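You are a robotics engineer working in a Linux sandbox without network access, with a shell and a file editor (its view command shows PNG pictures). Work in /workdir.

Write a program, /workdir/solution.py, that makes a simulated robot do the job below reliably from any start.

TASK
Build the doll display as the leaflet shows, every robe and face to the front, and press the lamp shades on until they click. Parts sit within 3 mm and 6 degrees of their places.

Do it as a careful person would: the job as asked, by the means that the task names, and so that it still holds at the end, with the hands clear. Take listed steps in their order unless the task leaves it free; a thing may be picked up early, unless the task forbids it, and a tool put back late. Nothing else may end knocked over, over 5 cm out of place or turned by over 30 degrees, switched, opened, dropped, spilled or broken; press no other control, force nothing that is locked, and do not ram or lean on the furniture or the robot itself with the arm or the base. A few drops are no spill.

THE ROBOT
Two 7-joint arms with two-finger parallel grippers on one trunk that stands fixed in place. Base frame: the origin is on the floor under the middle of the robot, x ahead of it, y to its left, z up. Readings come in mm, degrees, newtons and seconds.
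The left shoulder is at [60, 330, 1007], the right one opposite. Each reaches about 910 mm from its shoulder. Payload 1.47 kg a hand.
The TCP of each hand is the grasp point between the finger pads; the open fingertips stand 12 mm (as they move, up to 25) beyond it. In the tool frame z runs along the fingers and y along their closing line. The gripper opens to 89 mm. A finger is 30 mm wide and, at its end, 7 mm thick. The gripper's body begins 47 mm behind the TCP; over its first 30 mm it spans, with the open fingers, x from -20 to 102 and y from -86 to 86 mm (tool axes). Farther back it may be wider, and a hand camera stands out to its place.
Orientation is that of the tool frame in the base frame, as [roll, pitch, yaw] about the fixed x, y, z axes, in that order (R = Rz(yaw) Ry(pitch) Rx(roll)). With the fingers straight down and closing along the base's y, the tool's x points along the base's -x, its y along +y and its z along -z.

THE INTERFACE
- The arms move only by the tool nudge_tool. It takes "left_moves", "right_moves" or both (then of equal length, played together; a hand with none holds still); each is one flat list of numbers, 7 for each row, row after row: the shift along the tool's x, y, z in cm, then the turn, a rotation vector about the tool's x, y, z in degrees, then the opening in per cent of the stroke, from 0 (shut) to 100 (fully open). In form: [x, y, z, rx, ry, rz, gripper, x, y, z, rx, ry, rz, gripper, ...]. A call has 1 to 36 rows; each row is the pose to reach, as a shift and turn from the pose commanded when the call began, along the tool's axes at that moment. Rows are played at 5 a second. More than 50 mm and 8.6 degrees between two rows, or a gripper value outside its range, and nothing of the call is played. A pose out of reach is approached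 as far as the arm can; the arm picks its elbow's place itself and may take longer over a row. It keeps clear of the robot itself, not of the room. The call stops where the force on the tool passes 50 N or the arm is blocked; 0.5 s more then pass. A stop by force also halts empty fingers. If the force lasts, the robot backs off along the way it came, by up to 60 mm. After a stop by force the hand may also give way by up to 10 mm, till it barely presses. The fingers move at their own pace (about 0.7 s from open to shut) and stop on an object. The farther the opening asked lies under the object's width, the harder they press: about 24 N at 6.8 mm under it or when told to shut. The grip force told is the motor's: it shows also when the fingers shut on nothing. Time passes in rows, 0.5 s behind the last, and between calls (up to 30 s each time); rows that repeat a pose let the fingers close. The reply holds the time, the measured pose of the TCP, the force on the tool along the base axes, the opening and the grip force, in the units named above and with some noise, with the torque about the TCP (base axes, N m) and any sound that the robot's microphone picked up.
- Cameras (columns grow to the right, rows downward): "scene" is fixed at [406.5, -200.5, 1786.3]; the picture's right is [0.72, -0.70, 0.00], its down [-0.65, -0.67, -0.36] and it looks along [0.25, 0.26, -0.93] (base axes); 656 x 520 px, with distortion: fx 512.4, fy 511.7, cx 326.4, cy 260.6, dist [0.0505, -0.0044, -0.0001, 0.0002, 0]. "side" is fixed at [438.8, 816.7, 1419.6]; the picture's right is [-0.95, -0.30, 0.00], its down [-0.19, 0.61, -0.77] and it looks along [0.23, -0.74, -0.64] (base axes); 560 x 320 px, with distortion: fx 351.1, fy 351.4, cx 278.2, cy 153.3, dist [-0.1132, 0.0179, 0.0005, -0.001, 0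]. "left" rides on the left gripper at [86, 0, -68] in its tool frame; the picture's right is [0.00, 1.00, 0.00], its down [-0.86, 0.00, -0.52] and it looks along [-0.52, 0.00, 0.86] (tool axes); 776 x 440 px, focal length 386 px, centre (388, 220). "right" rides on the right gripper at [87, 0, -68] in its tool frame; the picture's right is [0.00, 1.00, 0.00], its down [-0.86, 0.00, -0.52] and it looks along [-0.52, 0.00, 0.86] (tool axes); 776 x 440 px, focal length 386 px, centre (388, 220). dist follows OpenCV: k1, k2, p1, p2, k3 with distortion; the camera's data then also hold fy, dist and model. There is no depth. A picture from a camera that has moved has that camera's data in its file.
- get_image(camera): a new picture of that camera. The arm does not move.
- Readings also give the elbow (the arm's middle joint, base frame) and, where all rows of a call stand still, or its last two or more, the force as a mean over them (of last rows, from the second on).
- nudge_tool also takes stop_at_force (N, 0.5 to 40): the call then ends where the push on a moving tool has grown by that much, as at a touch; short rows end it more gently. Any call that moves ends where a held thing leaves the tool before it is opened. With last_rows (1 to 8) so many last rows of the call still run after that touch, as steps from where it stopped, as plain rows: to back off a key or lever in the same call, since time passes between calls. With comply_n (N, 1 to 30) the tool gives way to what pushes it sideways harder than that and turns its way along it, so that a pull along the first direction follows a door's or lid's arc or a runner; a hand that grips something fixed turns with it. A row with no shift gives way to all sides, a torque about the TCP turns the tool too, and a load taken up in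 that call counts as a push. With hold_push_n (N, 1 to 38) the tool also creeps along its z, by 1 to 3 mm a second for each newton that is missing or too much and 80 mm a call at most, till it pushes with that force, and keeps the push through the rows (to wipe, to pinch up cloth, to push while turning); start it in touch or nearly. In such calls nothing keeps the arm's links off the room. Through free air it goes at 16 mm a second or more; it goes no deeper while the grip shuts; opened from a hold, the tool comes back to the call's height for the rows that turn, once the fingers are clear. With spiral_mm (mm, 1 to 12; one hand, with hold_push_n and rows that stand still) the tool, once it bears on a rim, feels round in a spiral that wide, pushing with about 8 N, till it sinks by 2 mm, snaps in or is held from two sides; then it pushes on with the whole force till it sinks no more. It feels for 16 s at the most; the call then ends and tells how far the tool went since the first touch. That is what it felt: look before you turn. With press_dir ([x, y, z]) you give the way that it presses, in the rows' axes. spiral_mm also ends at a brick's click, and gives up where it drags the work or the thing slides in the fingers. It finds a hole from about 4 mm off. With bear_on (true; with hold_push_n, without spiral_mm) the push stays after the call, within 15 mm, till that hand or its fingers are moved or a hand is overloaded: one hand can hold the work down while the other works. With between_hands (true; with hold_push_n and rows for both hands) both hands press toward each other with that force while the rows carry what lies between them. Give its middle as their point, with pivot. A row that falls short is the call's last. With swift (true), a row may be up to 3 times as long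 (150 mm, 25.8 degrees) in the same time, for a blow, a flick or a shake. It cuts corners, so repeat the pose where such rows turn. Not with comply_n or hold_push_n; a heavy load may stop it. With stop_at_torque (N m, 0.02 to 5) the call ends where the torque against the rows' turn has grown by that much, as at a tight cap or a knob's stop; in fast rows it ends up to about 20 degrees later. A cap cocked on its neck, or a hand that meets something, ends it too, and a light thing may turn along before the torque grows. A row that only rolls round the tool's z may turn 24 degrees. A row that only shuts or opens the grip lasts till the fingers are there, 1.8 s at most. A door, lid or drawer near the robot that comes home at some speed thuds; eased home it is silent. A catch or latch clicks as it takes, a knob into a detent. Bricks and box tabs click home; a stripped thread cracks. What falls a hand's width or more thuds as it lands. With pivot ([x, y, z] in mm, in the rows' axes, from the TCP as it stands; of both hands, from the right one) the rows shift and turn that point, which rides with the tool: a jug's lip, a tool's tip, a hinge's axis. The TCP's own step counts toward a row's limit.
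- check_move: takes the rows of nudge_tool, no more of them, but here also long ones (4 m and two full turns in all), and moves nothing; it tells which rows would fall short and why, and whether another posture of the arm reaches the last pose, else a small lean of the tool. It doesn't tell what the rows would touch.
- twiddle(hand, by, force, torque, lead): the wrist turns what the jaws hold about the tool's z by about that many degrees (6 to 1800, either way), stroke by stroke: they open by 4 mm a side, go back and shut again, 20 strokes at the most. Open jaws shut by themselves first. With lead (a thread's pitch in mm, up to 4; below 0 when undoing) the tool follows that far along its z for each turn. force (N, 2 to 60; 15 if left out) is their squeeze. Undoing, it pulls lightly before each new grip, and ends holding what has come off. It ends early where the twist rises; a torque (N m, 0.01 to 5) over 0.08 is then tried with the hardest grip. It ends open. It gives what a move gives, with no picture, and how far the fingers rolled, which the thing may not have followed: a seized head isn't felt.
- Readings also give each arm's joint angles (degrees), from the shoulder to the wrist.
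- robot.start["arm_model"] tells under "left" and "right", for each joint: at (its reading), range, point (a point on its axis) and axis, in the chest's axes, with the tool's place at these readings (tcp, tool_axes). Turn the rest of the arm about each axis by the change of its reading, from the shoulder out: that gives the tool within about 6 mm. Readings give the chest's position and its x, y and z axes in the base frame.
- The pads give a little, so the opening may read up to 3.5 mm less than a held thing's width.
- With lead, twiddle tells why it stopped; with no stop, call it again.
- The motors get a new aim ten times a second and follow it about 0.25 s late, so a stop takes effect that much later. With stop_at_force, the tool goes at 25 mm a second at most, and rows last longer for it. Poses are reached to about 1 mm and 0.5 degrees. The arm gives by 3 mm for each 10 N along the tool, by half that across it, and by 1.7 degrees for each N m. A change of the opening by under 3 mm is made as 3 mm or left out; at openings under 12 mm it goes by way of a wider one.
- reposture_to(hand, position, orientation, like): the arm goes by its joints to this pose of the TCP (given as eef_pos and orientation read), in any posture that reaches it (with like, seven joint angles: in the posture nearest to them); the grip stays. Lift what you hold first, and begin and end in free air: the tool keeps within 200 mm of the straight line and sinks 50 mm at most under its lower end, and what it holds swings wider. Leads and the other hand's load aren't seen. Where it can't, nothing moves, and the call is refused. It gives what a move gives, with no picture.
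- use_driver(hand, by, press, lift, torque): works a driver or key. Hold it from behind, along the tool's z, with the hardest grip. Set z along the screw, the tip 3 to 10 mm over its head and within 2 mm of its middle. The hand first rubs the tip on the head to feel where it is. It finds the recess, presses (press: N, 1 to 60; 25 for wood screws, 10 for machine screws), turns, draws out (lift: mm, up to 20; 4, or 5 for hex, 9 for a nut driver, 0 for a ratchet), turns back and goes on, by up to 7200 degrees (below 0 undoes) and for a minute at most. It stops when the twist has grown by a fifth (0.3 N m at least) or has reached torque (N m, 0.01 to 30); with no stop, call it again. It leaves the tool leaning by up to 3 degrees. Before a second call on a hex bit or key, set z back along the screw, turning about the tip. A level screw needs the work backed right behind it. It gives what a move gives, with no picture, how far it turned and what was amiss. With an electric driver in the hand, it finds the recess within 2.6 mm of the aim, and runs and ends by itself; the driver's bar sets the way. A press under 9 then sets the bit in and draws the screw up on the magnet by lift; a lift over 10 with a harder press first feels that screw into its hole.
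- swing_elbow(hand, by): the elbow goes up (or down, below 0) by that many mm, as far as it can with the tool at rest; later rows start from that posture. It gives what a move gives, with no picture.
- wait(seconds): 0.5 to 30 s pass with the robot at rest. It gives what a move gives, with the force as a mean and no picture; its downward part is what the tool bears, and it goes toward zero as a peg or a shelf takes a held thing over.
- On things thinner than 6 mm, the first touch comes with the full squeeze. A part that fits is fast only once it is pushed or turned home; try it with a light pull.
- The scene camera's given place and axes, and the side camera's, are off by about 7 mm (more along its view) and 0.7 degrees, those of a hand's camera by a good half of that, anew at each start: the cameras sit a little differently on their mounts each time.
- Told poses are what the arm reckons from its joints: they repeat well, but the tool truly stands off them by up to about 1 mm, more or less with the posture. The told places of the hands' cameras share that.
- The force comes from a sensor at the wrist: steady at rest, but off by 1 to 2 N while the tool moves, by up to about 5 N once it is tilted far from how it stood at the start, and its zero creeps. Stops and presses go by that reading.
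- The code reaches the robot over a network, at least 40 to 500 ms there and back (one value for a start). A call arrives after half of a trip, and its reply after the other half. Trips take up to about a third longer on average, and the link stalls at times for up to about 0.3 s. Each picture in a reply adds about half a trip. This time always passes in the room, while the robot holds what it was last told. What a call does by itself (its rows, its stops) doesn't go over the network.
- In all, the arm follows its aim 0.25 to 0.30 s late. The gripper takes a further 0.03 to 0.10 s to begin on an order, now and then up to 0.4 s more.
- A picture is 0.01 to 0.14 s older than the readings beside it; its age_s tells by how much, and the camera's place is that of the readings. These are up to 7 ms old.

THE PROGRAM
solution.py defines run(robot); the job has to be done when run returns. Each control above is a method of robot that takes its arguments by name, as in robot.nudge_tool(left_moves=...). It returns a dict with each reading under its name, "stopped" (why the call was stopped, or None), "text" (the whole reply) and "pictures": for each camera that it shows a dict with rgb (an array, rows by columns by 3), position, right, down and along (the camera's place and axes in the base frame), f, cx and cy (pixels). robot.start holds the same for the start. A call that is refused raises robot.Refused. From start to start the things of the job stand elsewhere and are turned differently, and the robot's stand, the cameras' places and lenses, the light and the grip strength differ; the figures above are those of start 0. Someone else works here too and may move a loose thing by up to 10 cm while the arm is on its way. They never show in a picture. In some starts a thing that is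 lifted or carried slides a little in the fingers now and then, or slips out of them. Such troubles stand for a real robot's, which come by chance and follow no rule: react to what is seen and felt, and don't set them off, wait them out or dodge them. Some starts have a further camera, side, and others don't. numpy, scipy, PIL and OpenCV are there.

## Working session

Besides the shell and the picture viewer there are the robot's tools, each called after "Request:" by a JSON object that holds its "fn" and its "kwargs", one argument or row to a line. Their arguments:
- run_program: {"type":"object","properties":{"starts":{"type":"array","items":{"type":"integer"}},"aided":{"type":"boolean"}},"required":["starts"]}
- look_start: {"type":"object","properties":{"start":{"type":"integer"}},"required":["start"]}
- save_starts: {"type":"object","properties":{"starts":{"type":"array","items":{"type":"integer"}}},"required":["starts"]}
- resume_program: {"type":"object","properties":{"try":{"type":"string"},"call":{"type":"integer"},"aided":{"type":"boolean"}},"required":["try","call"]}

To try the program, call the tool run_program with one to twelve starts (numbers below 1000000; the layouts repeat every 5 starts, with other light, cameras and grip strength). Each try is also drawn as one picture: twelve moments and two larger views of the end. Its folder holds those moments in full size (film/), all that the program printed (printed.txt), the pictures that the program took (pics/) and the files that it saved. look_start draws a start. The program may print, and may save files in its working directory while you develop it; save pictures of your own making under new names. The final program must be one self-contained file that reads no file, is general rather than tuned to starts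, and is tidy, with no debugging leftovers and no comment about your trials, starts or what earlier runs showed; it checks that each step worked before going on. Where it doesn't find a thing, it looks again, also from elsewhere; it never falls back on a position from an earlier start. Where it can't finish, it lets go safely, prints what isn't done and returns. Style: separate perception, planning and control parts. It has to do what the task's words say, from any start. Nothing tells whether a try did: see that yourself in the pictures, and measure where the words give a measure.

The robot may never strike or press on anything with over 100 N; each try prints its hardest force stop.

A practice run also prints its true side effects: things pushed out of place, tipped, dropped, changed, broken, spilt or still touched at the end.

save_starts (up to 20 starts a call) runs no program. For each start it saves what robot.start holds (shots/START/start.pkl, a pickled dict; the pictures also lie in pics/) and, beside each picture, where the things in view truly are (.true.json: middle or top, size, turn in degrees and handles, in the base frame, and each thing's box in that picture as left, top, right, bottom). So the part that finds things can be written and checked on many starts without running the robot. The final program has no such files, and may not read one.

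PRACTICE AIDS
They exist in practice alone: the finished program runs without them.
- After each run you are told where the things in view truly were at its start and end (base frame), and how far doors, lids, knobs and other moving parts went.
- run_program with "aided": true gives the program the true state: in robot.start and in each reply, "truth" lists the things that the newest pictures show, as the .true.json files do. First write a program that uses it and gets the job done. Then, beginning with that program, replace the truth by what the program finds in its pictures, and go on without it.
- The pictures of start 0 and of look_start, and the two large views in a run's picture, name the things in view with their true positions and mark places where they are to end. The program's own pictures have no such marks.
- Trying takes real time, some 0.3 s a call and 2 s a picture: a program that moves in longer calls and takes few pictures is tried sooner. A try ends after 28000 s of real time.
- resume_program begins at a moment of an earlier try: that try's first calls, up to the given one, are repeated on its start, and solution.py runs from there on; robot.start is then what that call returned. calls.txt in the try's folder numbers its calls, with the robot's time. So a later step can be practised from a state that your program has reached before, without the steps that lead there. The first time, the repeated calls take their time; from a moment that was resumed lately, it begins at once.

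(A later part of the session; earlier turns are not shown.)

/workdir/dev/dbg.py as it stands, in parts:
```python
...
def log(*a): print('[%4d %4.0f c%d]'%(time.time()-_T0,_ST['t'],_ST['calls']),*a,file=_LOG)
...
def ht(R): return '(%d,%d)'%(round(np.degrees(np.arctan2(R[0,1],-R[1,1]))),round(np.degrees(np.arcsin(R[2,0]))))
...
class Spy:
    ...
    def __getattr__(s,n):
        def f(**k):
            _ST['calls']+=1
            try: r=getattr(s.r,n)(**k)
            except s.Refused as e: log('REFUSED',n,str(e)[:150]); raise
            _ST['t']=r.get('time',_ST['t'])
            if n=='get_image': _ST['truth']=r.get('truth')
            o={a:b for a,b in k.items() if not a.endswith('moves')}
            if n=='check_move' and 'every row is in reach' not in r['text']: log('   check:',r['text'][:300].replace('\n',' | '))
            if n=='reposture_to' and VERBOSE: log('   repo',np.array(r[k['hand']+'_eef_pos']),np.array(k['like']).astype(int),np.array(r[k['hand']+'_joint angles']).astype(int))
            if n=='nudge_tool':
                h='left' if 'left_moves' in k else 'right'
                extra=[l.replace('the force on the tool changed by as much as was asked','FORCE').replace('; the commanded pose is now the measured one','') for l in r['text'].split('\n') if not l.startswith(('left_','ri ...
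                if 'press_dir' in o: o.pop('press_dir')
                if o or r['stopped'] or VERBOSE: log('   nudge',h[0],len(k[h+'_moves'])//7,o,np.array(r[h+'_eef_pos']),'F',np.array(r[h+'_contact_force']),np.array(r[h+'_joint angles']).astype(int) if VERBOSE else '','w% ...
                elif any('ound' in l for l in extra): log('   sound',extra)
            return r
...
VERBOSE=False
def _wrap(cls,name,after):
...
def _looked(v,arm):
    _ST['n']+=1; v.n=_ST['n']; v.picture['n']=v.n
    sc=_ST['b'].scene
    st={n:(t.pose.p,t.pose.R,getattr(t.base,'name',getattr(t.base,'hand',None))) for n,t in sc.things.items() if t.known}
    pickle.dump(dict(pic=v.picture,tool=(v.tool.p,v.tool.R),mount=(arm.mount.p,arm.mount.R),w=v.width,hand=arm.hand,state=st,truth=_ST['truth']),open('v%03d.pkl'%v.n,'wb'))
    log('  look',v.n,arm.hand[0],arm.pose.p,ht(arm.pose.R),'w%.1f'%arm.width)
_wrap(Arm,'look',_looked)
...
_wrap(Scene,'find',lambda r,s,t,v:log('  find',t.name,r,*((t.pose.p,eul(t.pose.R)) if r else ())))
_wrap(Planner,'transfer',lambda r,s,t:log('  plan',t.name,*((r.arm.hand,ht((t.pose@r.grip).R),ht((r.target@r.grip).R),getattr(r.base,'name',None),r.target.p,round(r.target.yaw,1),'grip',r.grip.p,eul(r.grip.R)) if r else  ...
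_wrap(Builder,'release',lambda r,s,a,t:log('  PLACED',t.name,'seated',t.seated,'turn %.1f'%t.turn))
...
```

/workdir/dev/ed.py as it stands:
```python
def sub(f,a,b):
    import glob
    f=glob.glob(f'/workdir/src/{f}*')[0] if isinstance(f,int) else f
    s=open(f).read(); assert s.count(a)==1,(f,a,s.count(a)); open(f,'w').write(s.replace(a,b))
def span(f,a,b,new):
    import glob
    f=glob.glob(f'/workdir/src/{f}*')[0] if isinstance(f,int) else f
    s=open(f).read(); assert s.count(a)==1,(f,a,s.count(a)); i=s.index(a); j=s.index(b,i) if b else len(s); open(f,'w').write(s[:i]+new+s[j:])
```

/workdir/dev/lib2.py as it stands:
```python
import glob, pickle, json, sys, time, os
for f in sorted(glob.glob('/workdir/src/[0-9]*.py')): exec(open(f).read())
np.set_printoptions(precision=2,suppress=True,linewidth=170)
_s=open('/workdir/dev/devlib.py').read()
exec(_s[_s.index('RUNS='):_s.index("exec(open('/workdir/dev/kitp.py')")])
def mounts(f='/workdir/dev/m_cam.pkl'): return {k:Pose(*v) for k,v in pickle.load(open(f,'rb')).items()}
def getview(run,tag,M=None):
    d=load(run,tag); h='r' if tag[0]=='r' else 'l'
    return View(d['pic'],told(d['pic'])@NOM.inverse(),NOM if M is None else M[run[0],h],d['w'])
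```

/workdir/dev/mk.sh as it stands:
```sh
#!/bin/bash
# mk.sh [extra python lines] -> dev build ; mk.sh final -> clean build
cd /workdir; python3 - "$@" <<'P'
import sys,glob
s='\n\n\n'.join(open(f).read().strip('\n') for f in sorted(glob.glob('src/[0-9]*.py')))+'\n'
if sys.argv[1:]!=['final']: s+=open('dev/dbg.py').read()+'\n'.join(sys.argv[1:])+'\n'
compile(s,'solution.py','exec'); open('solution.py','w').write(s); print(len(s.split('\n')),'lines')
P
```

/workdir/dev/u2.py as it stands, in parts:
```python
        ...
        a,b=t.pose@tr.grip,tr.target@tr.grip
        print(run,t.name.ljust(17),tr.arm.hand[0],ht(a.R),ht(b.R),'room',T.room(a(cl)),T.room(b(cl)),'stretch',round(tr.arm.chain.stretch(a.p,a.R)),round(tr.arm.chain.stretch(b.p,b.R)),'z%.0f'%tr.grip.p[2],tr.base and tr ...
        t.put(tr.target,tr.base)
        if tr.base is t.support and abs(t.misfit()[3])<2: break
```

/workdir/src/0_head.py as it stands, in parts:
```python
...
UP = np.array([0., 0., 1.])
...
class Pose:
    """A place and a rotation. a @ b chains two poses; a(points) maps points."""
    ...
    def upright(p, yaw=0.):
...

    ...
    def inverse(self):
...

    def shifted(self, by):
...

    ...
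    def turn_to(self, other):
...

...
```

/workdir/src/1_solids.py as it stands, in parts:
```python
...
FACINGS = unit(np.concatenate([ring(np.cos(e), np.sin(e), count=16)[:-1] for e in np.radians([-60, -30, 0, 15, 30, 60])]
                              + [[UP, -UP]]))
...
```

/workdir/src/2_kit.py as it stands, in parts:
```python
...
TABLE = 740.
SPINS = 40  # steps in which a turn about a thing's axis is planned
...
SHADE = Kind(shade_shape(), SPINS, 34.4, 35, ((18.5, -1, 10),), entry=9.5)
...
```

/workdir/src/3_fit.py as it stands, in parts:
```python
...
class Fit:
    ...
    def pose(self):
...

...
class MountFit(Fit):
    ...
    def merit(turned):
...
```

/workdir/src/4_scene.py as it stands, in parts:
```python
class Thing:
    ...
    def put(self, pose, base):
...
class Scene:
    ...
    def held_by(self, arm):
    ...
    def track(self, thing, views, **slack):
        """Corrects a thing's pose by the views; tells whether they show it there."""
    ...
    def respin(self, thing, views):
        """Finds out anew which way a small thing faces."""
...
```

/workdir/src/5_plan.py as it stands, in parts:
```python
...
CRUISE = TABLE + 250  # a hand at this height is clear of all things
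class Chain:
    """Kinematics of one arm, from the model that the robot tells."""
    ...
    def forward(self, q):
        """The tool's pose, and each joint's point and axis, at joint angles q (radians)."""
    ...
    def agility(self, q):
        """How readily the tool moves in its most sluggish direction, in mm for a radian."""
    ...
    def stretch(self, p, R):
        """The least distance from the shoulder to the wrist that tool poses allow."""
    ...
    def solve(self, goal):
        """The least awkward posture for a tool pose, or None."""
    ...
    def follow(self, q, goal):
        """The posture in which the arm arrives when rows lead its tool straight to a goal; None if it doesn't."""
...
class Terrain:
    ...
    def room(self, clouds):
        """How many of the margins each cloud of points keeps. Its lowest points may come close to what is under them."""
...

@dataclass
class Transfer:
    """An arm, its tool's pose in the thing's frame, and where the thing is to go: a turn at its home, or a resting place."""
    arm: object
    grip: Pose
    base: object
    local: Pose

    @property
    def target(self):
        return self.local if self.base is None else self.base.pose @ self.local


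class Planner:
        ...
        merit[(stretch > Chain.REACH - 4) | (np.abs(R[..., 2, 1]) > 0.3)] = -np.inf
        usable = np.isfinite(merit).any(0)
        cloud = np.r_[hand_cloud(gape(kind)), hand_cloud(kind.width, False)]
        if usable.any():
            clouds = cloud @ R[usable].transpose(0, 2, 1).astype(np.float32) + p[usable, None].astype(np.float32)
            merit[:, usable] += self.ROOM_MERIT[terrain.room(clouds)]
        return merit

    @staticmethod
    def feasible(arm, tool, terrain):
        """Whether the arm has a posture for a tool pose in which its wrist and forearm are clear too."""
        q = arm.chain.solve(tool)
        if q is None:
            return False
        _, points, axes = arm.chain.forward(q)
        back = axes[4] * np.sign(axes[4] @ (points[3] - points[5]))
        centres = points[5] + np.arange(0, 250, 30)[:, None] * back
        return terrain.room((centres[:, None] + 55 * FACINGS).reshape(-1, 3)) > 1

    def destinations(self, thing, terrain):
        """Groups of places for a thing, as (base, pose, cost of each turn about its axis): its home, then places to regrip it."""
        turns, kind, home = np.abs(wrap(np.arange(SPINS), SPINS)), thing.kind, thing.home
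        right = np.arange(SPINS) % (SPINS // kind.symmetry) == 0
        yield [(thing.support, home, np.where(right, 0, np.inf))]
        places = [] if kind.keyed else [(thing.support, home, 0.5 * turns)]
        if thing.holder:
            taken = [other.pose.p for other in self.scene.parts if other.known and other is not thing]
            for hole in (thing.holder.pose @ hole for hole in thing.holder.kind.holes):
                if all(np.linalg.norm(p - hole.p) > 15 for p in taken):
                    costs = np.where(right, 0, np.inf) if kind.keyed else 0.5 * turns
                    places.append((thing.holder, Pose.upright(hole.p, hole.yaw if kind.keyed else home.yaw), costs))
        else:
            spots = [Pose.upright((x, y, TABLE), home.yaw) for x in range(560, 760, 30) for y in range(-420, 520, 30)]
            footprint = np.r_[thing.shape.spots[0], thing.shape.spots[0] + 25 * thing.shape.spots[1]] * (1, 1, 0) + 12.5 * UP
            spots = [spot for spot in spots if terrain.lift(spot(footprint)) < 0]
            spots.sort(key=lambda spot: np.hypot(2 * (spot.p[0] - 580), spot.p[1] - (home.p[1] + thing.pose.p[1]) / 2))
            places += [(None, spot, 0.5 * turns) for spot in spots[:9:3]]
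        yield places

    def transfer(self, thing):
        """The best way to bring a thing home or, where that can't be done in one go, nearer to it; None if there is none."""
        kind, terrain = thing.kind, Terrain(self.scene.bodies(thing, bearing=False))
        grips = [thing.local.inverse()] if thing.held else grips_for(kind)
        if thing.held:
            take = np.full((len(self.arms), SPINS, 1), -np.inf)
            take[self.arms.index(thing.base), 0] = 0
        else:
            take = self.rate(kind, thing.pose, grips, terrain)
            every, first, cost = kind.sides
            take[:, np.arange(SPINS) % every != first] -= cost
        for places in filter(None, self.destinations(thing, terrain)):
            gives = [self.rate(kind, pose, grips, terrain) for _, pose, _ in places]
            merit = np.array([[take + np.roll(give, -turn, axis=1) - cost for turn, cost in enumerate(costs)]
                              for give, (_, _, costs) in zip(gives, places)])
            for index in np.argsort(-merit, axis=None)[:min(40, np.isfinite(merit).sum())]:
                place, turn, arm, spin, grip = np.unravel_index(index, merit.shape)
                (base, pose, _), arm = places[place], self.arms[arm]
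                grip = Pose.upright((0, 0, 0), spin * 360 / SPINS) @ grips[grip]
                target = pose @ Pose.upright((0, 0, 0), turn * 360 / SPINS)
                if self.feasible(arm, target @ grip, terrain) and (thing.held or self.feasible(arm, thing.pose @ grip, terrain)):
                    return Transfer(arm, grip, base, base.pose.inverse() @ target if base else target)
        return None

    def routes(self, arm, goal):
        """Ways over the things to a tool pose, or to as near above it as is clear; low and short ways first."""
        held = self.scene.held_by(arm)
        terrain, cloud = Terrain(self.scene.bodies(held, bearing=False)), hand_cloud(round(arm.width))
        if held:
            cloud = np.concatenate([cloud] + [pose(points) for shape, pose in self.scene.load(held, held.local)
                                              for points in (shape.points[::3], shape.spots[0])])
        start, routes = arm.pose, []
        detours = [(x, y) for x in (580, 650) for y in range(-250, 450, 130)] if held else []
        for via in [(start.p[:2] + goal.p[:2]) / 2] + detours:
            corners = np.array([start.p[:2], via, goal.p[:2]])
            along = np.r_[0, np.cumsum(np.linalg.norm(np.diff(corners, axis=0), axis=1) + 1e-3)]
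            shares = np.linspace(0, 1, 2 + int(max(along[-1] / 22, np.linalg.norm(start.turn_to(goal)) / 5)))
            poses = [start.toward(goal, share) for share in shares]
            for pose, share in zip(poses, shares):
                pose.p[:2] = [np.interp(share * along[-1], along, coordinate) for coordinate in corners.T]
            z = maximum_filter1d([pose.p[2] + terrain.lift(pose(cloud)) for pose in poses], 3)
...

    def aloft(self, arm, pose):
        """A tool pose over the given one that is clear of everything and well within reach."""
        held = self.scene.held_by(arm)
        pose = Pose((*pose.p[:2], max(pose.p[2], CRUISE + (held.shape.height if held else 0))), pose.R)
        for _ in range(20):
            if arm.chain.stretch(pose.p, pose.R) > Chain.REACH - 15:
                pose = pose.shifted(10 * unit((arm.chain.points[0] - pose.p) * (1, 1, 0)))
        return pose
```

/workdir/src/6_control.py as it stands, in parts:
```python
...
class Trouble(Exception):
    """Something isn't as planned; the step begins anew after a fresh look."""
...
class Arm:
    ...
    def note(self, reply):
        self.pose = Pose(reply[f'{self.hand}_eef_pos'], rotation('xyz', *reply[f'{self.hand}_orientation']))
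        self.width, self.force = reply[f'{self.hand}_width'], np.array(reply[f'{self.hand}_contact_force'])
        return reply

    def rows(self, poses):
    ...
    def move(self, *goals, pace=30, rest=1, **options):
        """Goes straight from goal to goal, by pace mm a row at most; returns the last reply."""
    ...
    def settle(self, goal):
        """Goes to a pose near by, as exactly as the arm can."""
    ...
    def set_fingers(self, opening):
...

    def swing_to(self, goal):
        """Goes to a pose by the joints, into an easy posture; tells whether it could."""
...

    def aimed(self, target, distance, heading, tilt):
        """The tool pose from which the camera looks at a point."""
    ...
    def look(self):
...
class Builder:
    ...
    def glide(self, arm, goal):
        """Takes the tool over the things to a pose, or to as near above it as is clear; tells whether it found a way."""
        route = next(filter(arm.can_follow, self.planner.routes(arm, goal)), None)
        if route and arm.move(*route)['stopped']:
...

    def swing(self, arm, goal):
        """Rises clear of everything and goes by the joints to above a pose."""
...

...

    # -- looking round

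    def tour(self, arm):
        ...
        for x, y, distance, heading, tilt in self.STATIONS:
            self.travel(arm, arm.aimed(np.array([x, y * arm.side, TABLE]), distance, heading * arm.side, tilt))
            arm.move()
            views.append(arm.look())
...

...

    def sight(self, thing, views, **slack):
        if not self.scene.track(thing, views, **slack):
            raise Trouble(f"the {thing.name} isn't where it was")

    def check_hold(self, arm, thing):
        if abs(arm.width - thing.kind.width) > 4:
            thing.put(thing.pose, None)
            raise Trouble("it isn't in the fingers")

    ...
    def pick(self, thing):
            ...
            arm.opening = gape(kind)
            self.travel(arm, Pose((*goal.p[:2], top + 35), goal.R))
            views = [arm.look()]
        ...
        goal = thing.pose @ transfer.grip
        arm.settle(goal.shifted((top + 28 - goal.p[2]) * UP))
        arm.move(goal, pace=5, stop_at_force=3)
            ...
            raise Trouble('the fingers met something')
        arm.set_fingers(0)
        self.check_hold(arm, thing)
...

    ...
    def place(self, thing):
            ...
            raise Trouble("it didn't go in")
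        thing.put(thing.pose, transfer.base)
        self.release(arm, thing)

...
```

```bash
cd /workdir && python3 - <<'E'
exec(open('/workdir/dev/ed.py').read())
span(5,'@dataclass\nclass Transfer','    @property\n    def target','''@dataclass
class Transfer:
    """An arm, its posture and its tool's pose in the thing's frame as it grips, and where the thing is to go."""
    arm: object
    posture: np.ndarray
    grip: Pose
    base: object
    local: Pose

''')
span(5,'    @staticmethod\n    def feasible','    def destinations','''    @staticmethod
    def clear(chain, q, terrain):
        """Whether the wrist and the forearm keep off the things."""
        _, points, axes = chain.forward(q)
        back = axes[4] * np.sign(axes[4] @ (points[3] - points[5]))
        centres = points[5] + np.arange(0, 250, 30)[:, None] * back
        return terrain.room((centres[:, None] + 55 * FACINGS).reshape(-1, 3)) > 1

    def posture(self, chain, start, end, terrain):
        """The posture at one tool pose from which the arm gets on best to another, with a cost; (inf, None) without any."""
        first, last = chain.solve(start), chain.solve(end)
        if first is None or last is None or not (self.clear(chain, first, terrain) and self.clear(chain, last, terrain)):
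            return np.inf, None
        options = [(6, first)]
        for pair in (first, chain.follow(first, end)), (chain.follow(last, start), last):
            if all(q is not None and self.clear(chain, q, terrain) for q in pair):
                options.append((max(0, 65 - min(map(chain.agility, pair))) / 8, pair[0]))
        return min(options, key=lambda option: option[0])

''')
span(5,'            for index in np.argsort(-merit, axis=None)','    def routes','''            best, found = -np.inf, None
            for index in np.argsort(-merit, axis=None)[:40]:
                if merit.flat[index] <= best:
                    break
                place, turn, arm, spin, grip = np.unravel_index(index, merit.shape)
                (base, pose, _), arm = places[place], self.arms[arm]
                grip = Pose.upright((0, 0, 0), spin * 360 / SPINS) @ grips[grip]
                target = pose @ Pose.upright((0, 0, 0), turn * 360 / SPINS)
                cost, posture = self.posture(arm.chain, (target if thing.held else thing.pose) @ grip, target @ grip, terrain)
                if merit.flat[index] - cost > best:
                    best = merit.flat[index] - cost
                    found = Transfer(arm, posture, grip, base, base.pose.inverse() @ target if base else target)
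            if found:
                return found
        return None

''')
sub(5,'''    def aloft(self, arm, pose):
        """A tool pose over the given one that is clear of everything and well within reach."""''','''    def aloft(self, arm, pose, spare=15):
        """A tool pose over the given one that is clear of everything and leaves some of the reach to spare."""''')
sub(5,"        for _ in range(20):\n            if arm.chain.stretch(pose.p, pose.R) > Chain.REACH - 15:","        for _ in range(30):\n            if arm.chain.stretch(pose.p, pose.R) > Chain.REACH - spare:")
sub(6,"        self.width, self.force = reply[f'{self.hand}_width'], np.array(reply[f'{self.hand}_contact_force'])\n","        self.width, self.force = reply[f'{self.hand}_width'], np.array(reply[f'{self.hand}_contact_force'])\n        self.joints = np.radians(reply[f'{self.hand}_joint angles'])\n")
span(6,'    def swing_to(self','        try:\n            orientation','''    def swing_to(self, goal, q):
        """Goes to a pose by the joints, into a posture like q; tells whether it could."""
''')
span(6,'    def swing(self, arm','    # -- looking round','''    def swing(self, arm, goal, posture):
        """Rises clear of everything and goes by the joints to above a pose, ready to come down in a posture."""
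        chain, aloft = arm.chain, self.planner.aloft
        if arm.pose.p[2] < CRUISE - 10 and not any(self.glide(arm, aloft(arm, arm.pose, spare)) for spare in (15, 80, 160)):
            return
        goal = aloft(arm, goal)
        posture = next((q for q in (chain.follow(posture, goal), chain.solve(goal)) if q is not None), chain.SEED)
        for share in (0.5, 0.3, 0.3):
            if arm.swing_to(goal, posture):
                break
            between = arm.joints + share * (posture - arm.joints)
            arm.swing_to(aloft(arm, chain.forward(between)[0]), between)

    def park(self, arm):
        if np.linalg.norm(arm.pose.p - arm.parking.p) > 20 or np.linalg.norm(arm.pose.turn_to(arm.parking)) > 10:
            self.swing(arm, arm.parking, None)
            if np.linalg.norm(arm.pose.p - arm.parking.p) > 20:
                self.glide(arm, arm.parking)

    def travel(self, arm, goal, posture=None):
        """Like glide, from anywhere, with the other arm out of the way. It arrives in an agile posture, or one like the given."""
        self.park(self.arms[1 - self.arms.index(arm)])
        chain = arm.chain
        arrival, wanted = chain.follow(arm.joints, goal), chain.follow(posture, goal)
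        if wanted is None:
            wanted = chain.solve(goal)
        suits = arrival is not None and (wanted is None or np.abs(arrival - wanted).max() < 0.25
                                         or (posture is None and chain.agility(arrival) > 0.5 * chain.agility(wanted)))
        if not (suits and self.glide(arm, goal)):
            self.swing(arm, goal, wanted)
            if not self.glide(arm, goal):
                raise Trouble('the hand found no way')

''')
sub(6,'''        route = next(filter(arm.can_follow''','''        if np.linalg.norm(goal.p - arm.pose.p) < 3 and np.linalg.norm(arm.pose.turn_to(goal)) < 2:
            return True
        route = next(filter(arm.can_follow''')
sub(6,'''            self.travel(arm, arm.aimed(np.array([x, y * arm.side, TABLE]), distance, heading * arm.side, tilt))
''','''            station = arm.aimed(np.array([x, y * arm.side, TABLE]), distance, heading * arm.side, tilt)
            self.travel(arm, station, arm.chain.solve(station))
''')
span(6,'    def sight(self, thing','    def check_hold','''    def sight(self, thing, views, **slack):
        if not self.scene.track(thing, views, **slack):
            self.scene.respin(thing, views)
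            if not self.scene.track(thing, views, **slack):
                raise Trouble(f"the {thing.name} isn't where it was")

''')
sub(6,"self.travel(arm, Pose((*goal.p[:2], top + 35), goal.R))","self.travel(arm, Pose((*goal.p[:2], top + 35), goal.R), transfer.posture)")
span(6,"        arm.settle(goal.shifted((top + 28","        arm.set_fingers(0)","""        arm.move(goal.shifted((top + 28 - goal.p[2]) * UP))
        arm.move(goal, pace=5, stop_at_force=3)
        if arm.pose.p[2] > goal.p[2] + 2.5:
            raise Trouble('the fingers met something')
        self.sight(thing, views + [arm.look()], reach=1)
        arm.settle(thing.pose @ transfer.grip)
""")
sub(6,"""        thing.put(thing.pose, transfer.base)
        self.release""","""        if thing.kind is SHADE and transfer.base:
            for force in (12, 20, 28):
                reply = arm.move(rest=10, hold_push_n=force, press_dir=(-arm.pose.R[2]).tolist())
        thing.put(thing.pose, transfer.base)
        self.release""")
sub('/workdir/dev/dbg.py',"ht(arm.pose.R),'w%.1f'%arm.width)","ht(arm.pose.R),'w%.1f'%arm.width,'ag%d'%arm.chain.agility(arm.joints))")
sub('/workdir/dev/dbg.py',"if o or r['stopped'] or VERBOSE:","if 'hold_push_n' in o or o.get('stop_at_force',0) not in (0,3,15) or r['stopped'] or VERBOSE:")
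sub('/workdir/dev/dbg.py',"_wrap(Planner,'transfer',lambda r,s,t:log(","_wrap(Planner,'transfer',lambda r,s,t:(t.held and r and r.base is t.support) or log(")
sub('/workdir/dev/dbg.py',"            if n=='reposture_to' and VERBOSE","            if n=='reposture_to' and _ST['b'].scene.held_by(_ST['b'].arms[k['hand']=='right']): log('   SWING WITH LOAD')\n            if n=='reposture_to' and VERBOSE")
sub('/workdir/dev/u2.py',"abs(t.misfit()[3])<2","abs(t.turn)<2")
sub('/workdir/dev/u2.py',"'z%.0f'%tr.grip.p[2]","'ag %d'%tr.arm.chain.agility(tr.posture),(lambda q:None if q is None else int(tr.arm.chain.agility(q)))(tr.arm.chain.follow(tr.posture,b)),'z%.0f'%tr.grip.p[2]")
E
cd dev; OMP_NUM_THREADS=1 python3 u2.py 0 | cut -c1-120; OMP_NUM_THREADS=1 python3 u2.py 1234 | grep -E "head|None|NONE" | grep -v "bare"| cut -c1-120; cd ..; dev/mk.sh "ONLY=['step','blue','purple','hatted','crowned','stem','shade','left leaf','right leaf']"
```

```text
0 step              l (-80, 45) (-92, 45) room 5 5 stretch 410 620 ag 128 55 z32 dais 0.3s
0 blue body         r (14, 45) (16, 45) room 3 5 stretch 567 586 ag 82 92 z28 step 0.1s
0 purple body       l (-10, 45) (7, 45) room 3 5 stretch 576 538 ag 94 100 z28 step 0.2s
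0 hatted head       r (41, 45) (43, 45) room 4 5 stretch 440 578 ag 104 86 z46 blue body 0.2s
0 crowned head      r (14, 44) (-2, 45) room 5 5 stretch 430 552 ag 70 95 z46 purple body 0.2s
0 right stem        l (-19, 40) (7, 40) room 5 5 stretch 317 571 ag 68 86 z48 step 0.3s
0 left stem         l (35, 40) (-11, 40) room 5 5 stretch 343 468 ag 78 64 z48 step 0.3s
0 left shade        r (-3, 45) (25, 45) room 5 4 stretch 489 620 ag 77 67 z32 left stem 0.2s
0 right shade       r (-4, 45) (-2, 45) room 5 5 stretch 401 515 ag 79 84 z32 right stem 0.2s
0 right leaf        l (-92, 37) (-2, 40) room 5 5 stretch 602 603 ag 66 76 z152 dais 0.3s
0 left leaf         l (88, 32) (-2, 35) room 5 5 stretch 600 554 ag 68 89 z152 dais 0.3s
0 middle leaf       l (88, 32) (88, 35) room 5 5 stretch 606 600 ag 64 68 z152 rack 0.7s
0 middle leaf       l (88, 35) (88, 35) room 5 5 stretch 600 600 ag 68 68 z152 rack 0.7s
0 middle leaf       l (88, 35) (88, 35) room 5 5 stretch 600 600 ag 68 68 z152 rack 0.8s
0 pink body         r (31, 45) (-2, 45) room 3 5 stretch 563 571 ag 99 84 z29 dais 0.2s
0 yellow body       r (26, 45) (52, 45) room 5 3 stretch 317 509 ag 83 73 z29 dais 0.3s
0 green body        r (50, 45) (52, 45) room 5 3 stretch 331 480 ag 122 86 z29 dais 0.3s
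0 left bare head    r (32, 45) (43, 45) room 4 5 stretch 480 532 ag 95 72 z46 pink body 0.2s
0 middle bare head  r (68, 45) (43, 45) room 4 5 stretch 544 497 ag 99 74 z46 yellow body 0.2s
0 right bare head   r (5, 45) (-2, 45) room 5 5 stretch 475 485 ag 74 91 z46 green body 0.2s
0 green tree        l (-11, 40) (-29, 40) room 4 4 stretch 444 419 ag 86 74 z57 dais 0.3s
0 pink tree         l (26, 40) (16, 40) room 5 4 stretch 370 549 ag 66 96 z57 dais 0.3s
1 hatted head       r (-4, 45) (2, 45) room 4 5 stretch 419 596 ag 74 81 z46 blue body 0.2s
1 crowned head      r (14, 44) (2, 45) room 5 5 stretch 424 552 ag 70 91 z46 purple body 0.2s
2 hatted head       r (40, 45) (44, 45) room 4 5 stretch 441 595 ag 103 86 z46 blue body 0.2s
2 crowned head      r (13, 44) (-1, 45) room 5 5 stretch 434 568 ag 70 92 z46 purple body 0.2s
3 hatted head       r (38, 45) (43, 45) room 4 5 stretch 440 584 ag 103 88 z46 blue body 0.2s
3 crowned head      r (11, 44) (-2, 45) room 5 5 stretch 433 558 ag 70 94 z46 purple body 0.2s
4 hatted head       r (38, 45) (50, 45) room 4 5 stretch 436 593 ag 99 87 z46 blue body 0.2s
4 crowned head      r (11, 44) (5, 45) room 5 5 stretch 432 562 ag 70 94 z46 purple body 0.2s
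1623 lines
```

```bash
cd /workdir && ls && wc -l src/*.py && cat dev/mk.sh dev/lg.sh
```

```text
dev
pics
runs
shots
solution.py
src
start0
   77 src/0_head.py
  130 src/1_solids.py
  214 src/2_kit.py
  333 src/3_fit.py
  174 src/4_scene.py
  264 src/5_plan.py
  319 src/6_control.py
 1511 total
#!/bin/bash
# mk.sh [extra python lines] -> dev build ; mk.sh final -> clean build
cd /workdir; python3 - "$@" <<'P'
import sys,glob
s='\n\n\n'.join(open(f).read().strip('\n') for f in sorted(glob.glob('src/[0-9]*.py')))+'\n'
if sys.argv[1:]!=['final']: s+=open('dev/dbg.py').read()+'\n'.join(sys.argv[1:])+'\n'
compile(s,'solution.py','exec'); open('solution.py','w').write(s); print(len(s.split('\n')),'lines')
P
#!/bin/bash
# lg.sh run from-pattern [n] [exclude-regex]
sed -n "/$2/,\$p" runs/$1*/log.txt | grep -Ev "${4:-XXXX}" | head -${3:-60} | sed -E 's/^\[ *[0-9]+ +[0-9]+ (c[0-9]+)\] */\1 /; s/  +/ /g; s/\[ /[/g; s/ \]/]/g; s/stopped in row/row/; s/ \((left|right) hand\)//' | cut -c1-${W:-200}
```

```bash
cd /workdir && cat src/6_control.py
```

```text
# ------------------------------------------------------------------------------------------------ control

class Trouble(Exception):
    """Something isn't as planned; the step begins anew after a fresh look."""


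def told_camera(picture):
    return Pose(picture['position'], Rotation.from_matrix(np.c_[picture['right'], picture['down'], picture['along']]).as_matrix())


class Arm:
    """One arm with its gripper and its camera."""

    def __init__(self, robot, hand):
        self.robot, self.hand, self.side = robot, hand, 1 if hand == 'left' else -1
        self.chain, self.opening = Chain(robot.start, hand), OPEN
        self.note(robot.start)
        self.mount = self.pose.inverse() @ told_camera(robot.start['pictures'][hand])
        self.parking = Pose((450, 400 * self.side, 1080), leaning(0, 20))

    def note(self, reply):
        self.pose = Pose(reply[f'{self.hand}_eef_pos'], rotation('xyz', *reply[f'{self.hand}_orientation']))
        self.width, self.force = reply[f'{self.hand}_width'], np.array(reply[f'{self.hand}_contact_force'])
        self.joints = np.radians(reply[f'{self.hand}_joint angles'])
        return reply

    def rows(self, poses):
        steps = [self.pose.inverse() @ pose for pose in poses]
        rows = [[*step.p / 10, *Pose().turn_to(step), 100 * self.opening / OPEN] for step in steps]
        return {f'{self.hand}_moves': np.ravel(rows).tolist()}

    def can_follow(self, poses):
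        poses = poses[::-1][::1 + len(poses) // 30][::-1]
        return 'every row is in reach' in self.robot.check_move(**self.rows(poses))['text']

    def move(self, *goals, pace=30, rest=1, **options):
        """Goes straight from goal to goal, by pace mm a row at most; returns the last reply."""
        poses = [self.pose]
        for goal in goals:
            last = poses[-1]
            count = int(max(np.linalg.norm(goal.p - last.p) / pace, np.linalg.norm(last.turn_to(goal)) / 6)) + 1
            poses += [last.toward(goal, (k + 1) / count) for k in range(count)]
        poses = poses[1:] + poses[-1:] * rest
        for first in range(0, len(poses), 36):
            reply = self.note(self.robot.nudge_tool(**self.rows(poses[first:first + 36]), **options))
            if reply['stopped']:
                break
        return reply

    def settle(self, goal):
        """Goes to a pose near by, as exactly as the arm can."""
        for _ in range(3):
            if np.linalg.norm(goal.p - self.pose.p) < 0.15 and np.linalg.norm(self.pose.turn_to(goal)) < 0.08:
                break
            if self.move(goal, pace=15)['stopped']:
                raise Trouble('the hand was stopped on its way')

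    def set_fingers(self, opening):
        self.opening = opening
        self.move(rest=3)

    def swing_to(self, goal, q):
        """Goes to a pose by the joints, into a posture like q; tells whether it could."""
        try:
            orientation = Rotation.from_matrix(goal.R).as_euler('xyz', degrees=True)
            self.note(self.robot.reposture_to(hand=self.hand, position=goal.p.tolist(), orientation=orientation.tolist(),
                                              like=np.degrees(q).tolist()))
        except self.robot.Refused:
            return False
        return True

    def aimed(self, target, distance, heading, tilt):
        """The tool pose from which the camera looks at a point."""
        camera = Pose(R=leaning(heading, tilt)) @ self.mount
        return Pose(target - distance * camera.R[:, 2] - camera.p, leaning(heading, tilt))

    def look(self):
        return View(self.robot.get_image(camera=self.hand)['pictures'][self.hand], self.pose, self.mount, self.width)


class Builder:
    """Carries out the leaflet's steps and checks each of them."""
    # Where a hand's camera looks to see its half of the table: x, y, distance, heading and tilt for the left hand.
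    STATIONS = [(590, 400, 400, 0, 31), (760, 380, 400, 10, 45), (620, 280, 390, -10, 52), (560, 150, 400, -15, 31),
                (720, 40, 360, -65, 35), (740, 100, 380, 5, 55)]
    PROBES = np.r_[np.zeros((2, 3)), ring(1.2, 0, count=4)[:-1], ring(2.2, 0, count=6)[:-1]]

    def __init__(self, robot):
        self.arms, self.scene = [Arm(robot, hand) for hand in ('left', 'right')], Scene()
        self.planner = Planner(self.scene, self.arms)

    # -- moving about

    def glide(self, arm, goal):
        """Takes the tool over the things to a pose, or to as near above it as is clear; tells whether it found a way."""
        if np.linalg.norm(goal.p - arm.pose.p) < 3 and np.linalg.norm(arm.pose.turn_to(goal)) < 2:
            return True
        route = next(filter(arm.can_follow, self.planner.routes(arm, goal)), None)
        if route and arm.move(*route)['stopped']:
            raise Trouble('the hand was stopped on its way')
        return bool(route)

    def swing(self, arm, goal, posture):
        """Rises clear of everything and goes by the joints to above a pose, ready to come down in a posture."""
        chain, aloft = arm.chain, self.planner.aloft
        if arm.pose.p[2] < CRUISE - 10 and not any(self.glide(arm, aloft(arm, arm.pose, spare)) for spare in (15, 80, 160)):
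            return
        goal = aloft(arm, goal)
        posture = next((q for q in (chain.follow(posture, goal), chain.solve(goal)) if q is not None), chain.SEED)
        for share in (0.5, 0.3, 0.3):
            if arm.swing_to(goal, posture):
                break
            between = arm.joints + share * (posture - arm.joints)
            arm.swing_to(aloft(arm, chain.forward(between)[0]), between)

    def park(self, arm):
        if np.linalg.norm(arm.pose.p - arm.parking.p) > 20 or np.linalg.norm(arm.pose.turn_to(arm.parking)) > 10:
            self.swing(arm, arm.parking, None)
            if np.linalg.norm(arm.pose.p - arm.parking.p) > 20:
                self.glide(arm, arm.parking)

    def travel(self, arm, goal, posture=None):
        """Like glide, from anywhere, with the other arm out of the way. It arrives in an agile posture, or one like the given."""
        self.park(self.arms[1 - self.arms.index(arm)])
        chain = arm.chain
        arrival, wanted = chain.follow(arm.joints, goal), chain.follow(posture, goal)
        if wanted is None:
            wanted = chain.solve(goal)
        suits = arrival is not None and (wanted is None or np.abs(arrival - wanted).max() < 0.25
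                                         or (posture is None and chain.agility(arrival) > 0.5 * chain.agility(wanted)))
        if not (suits and self.glide(arm, goal)):
            self.swing(arm, goal, wanted)
            if not self.glide(arm, goal):
                raise Trouble('the hand found no way')

    # -- looking round

    def tour(self, arm):
        """Pictures from all of a hand's stations."""
        if not self.scene.held_by(arm):
            arm.opening = OPEN
        views = []
        for x, y, distance, heading, tilt in self.STATIONS:
            station = arm.aimed(np.array([x, y * arm.side, TABLE]), distance, heading * arm.side, tilt)
            self.travel(arm, station, arm.chain.solve(station))
            arm.move()
            views.append(arm.look())
        return views

    def calibrate(self, arm):
        """Finds out how the camera sits on the hand; returns the pictures taken for it."""
        views = self.tour(arm)
        hand_view, dais = fingers_view(views), self.scene.dais
        arm.mount = hand_view.camera
        if self.scene.find(dais, [view.remounted(arm.mount) for view in views]):
            near = self.scene.best_views(dais.shape, dais.pose, [view.remounted(arm.mount) for view in views], 6)
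            arm.mount = MountFit(hand_view, dais.shape, dais.pose, near).mount
        return [view.remounted(arm.mount) for view in views]

    def survey(self, views):
        """Brings the scene up to date with pictures of the whole table."""
        for thing in self.scene.things.values():
            if not thing.held:
                self.scene.find(thing, views)

    # -- handling

    def sight(self, thing, views, **slack):
        if not self.scene.track(thing, views, **slack):
            self.scene.respin(thing, views)
            if not self.scene.track(thing, views, **slack):
                raise Trouble(f"the {thing.name} isn't where it was")

    def check_hold(self, arm, thing):
        if abs(arm.width - thing.kind.width) > 4:
            thing.put(thing.pose, None)
            raise Trouble("it isn't in the fingers")

    def plan(self, thing):
        transfer = self.planner.transfer(thing)
        if transfer is None:
            raise Trouble('no grip suits it')
        return transfer

    def pick(self, thing):
        """Looks at a thing from right above it, grips it and draws it out of its seat."""
        kind, transfer = thing.kind, self.plan(thing)
        for _ in range(3):
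            arm, before = transfer.arm, thing.pose
            top = before(thing.shape.points)[:, 2].max()
            goal = before @ transfer.grip
            arm.opening = gape(kind)
            self.travel(arm, Pose((*goal.p[:2], top + 35), goal.R), transfer.posture)
            views = [arm.look()]
            self.scene.respin(thing, views)
            self.sight(thing, views)
            if np.linalg.norm(thing.pose.p - before.p) < 4 and (kind.symmetry == SPINS or np.linalg.norm(before.turn_to(thing.pose)) < 8):
                break
            transfer = self.plan(thing)
        else:
            raise Trouble("it can't be made out")
        goal = thing.pose @ transfer.grip
        arm.move(goal.shifted((top + 28 - goal.p[2]) * UP))
        arm.move(goal, pace=5, stop_at_force=3)
        if arm.pose.p[2] > goal.p[2] + 2.5:
            raise Trouble('the fingers met something')
        self.sight(thing, views + [arm.look()], reach=1)
        arm.settle(thing.pose @ transfer.grip)
        arm.set_fingers(0)
        self.check_hold(arm, thing)
        thing.put(thing.pose, arm)
        way = thing.pose.R[:, 2] if thing.pose.tilt < 10 else UP
        if arm.move(arm.pose.shifted((kind.entry + 8) * way), pace=5, stop_at_force=15)['stopped']:
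            raise Trouble("it didn't come free")
        self.check_hold(arm, thing)

    def sight_held(self, arm, thing):
        view = arm.look()
        self.check_hold(arm, thing)
        if not self.scene.track_held(thing, view):
            self.scene.respin(thing, [view])
            if not self.scene.track_held(thing, view):
                raise Trouble("it can't be made out in the fingers")
        return view

    def aim(self, arm, thing):
        """Brings a held thing over its place, and looks at both on the way in; returns the transfer."""
        transfer, views = self.plan(thing), []
        for aside in (40, 0):
            goal = transfer.target @ thing.local.inverse()
            self.travel(arm, goal.shifted((thing.kind.entry + 6) * UP - aside * unit(goal.R[:, 0] * (1, 1, 0))))
            views.append(self.sight_held(arm, thing))
            if transfer.base:
                self.sight(transfer.base, views)
            transfer = self.plan(thing)
        return transfer

    def place(self, thing):
        """Carries a held thing to its place and sets it down. Where it meets a rim, it tries again a little aside."""
        arm = thing.base
        self.sight_held(arm, thing)
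        for offset in self.PROBES:
            transfer = self.aim(arm, thing)
            if self.insert(arm, thing, (transfer.target @ thing.local.inverse()).shifted(offset)):
                break
        else:
            raise Trouble("it didn't go in")
        if thing.kind is SHADE and transfer.base:
            for force in (12, 20, 28):
                reply = arm.move(rest=10, hold_push_n=force, press_dir=(-arm.pose.R[2]).tolist())
        thing.put(thing.pose, transfer.base)
        self.release(arm, thing)

    def insert(self, arm, thing, goal):
        """Lowers the tool till the held thing bears; tells whether it has entered its seat, and rises again if not."""
        entry = thing.kind.entry
        arm.move(Pose((*goal.p[:2], arm.pose.p[2]), goal.R))
        arm.settle(goal.shifted((entry + 4) * UP))
        arm.move(goal.shifted(-6 * UP), pace=1.2, stop_at_force=7)
        if arm.pose.p[2] < goal.p[2] + entry - 4:
            return True
        arm.move(arm.pose.shifted(8 * UP), pace=4)
        return False

    def release(self, arm, thing):
        """Lets go, rises and looks how the thing stands."""
        arm.set_fingers(gape(thing.kind))
        top = thing.pose(thing.shape.points)[:, 2].max()
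        arm.move(Pose((*arm.pose.p[:2], top + 35), arm.pose.R), pace=15)
        self.sight(thing, [arm.look()], play=(3, 3))

    # -- the job

    @staticmethod
    def in_place(thing):
        return thing.known and thing.seated and thing.base is thing.support and abs(thing.turn) < 3

    def recover(self):
        """Takes the hands clear and looks at everything anew."""
        for arm in self.arms:
            held = self.scene.held_by(arm)
            if held and abs(arm.width - held.kind.width) > 4:
                held.put(held.pose, None)
            if not self.scene.held_by(arm) and arm.opening == 0:
                arm.set_fingers(min(OPEN, arm.width + 10))
        self.survey([view for arm in self.arms for view in self.tour(arm)])

    def fit_part(self, thing):
        """Works on one part till it is in its place; tells whether it is."""
        for _ in range(4):
            if self.in_place(thing):
                return True
            try:
                if not thing.known:
                    raise Trouble("it wasn't seen")
                if not thing.held:
                    self.pick(thing)
                self.place(thing)
            except Trouble as trouble:
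                print(f'{thing.name}: {trouble}')
                self.recover()
        return self.in_place(thing)

    def begin(self):
        self.survey([view for arm in self.arms for view in self.calibrate(arm)])

    def build(self):
        self.begin()
        for thing in self.scene.parts:
            if not self.fit_part(thing):
                print(f'Not done: {thing.name}')
                if thing.held:
                    break
        for arm in self.arms:
            self.park(arm)


def run(robot):
    Builder(robot).build()
```

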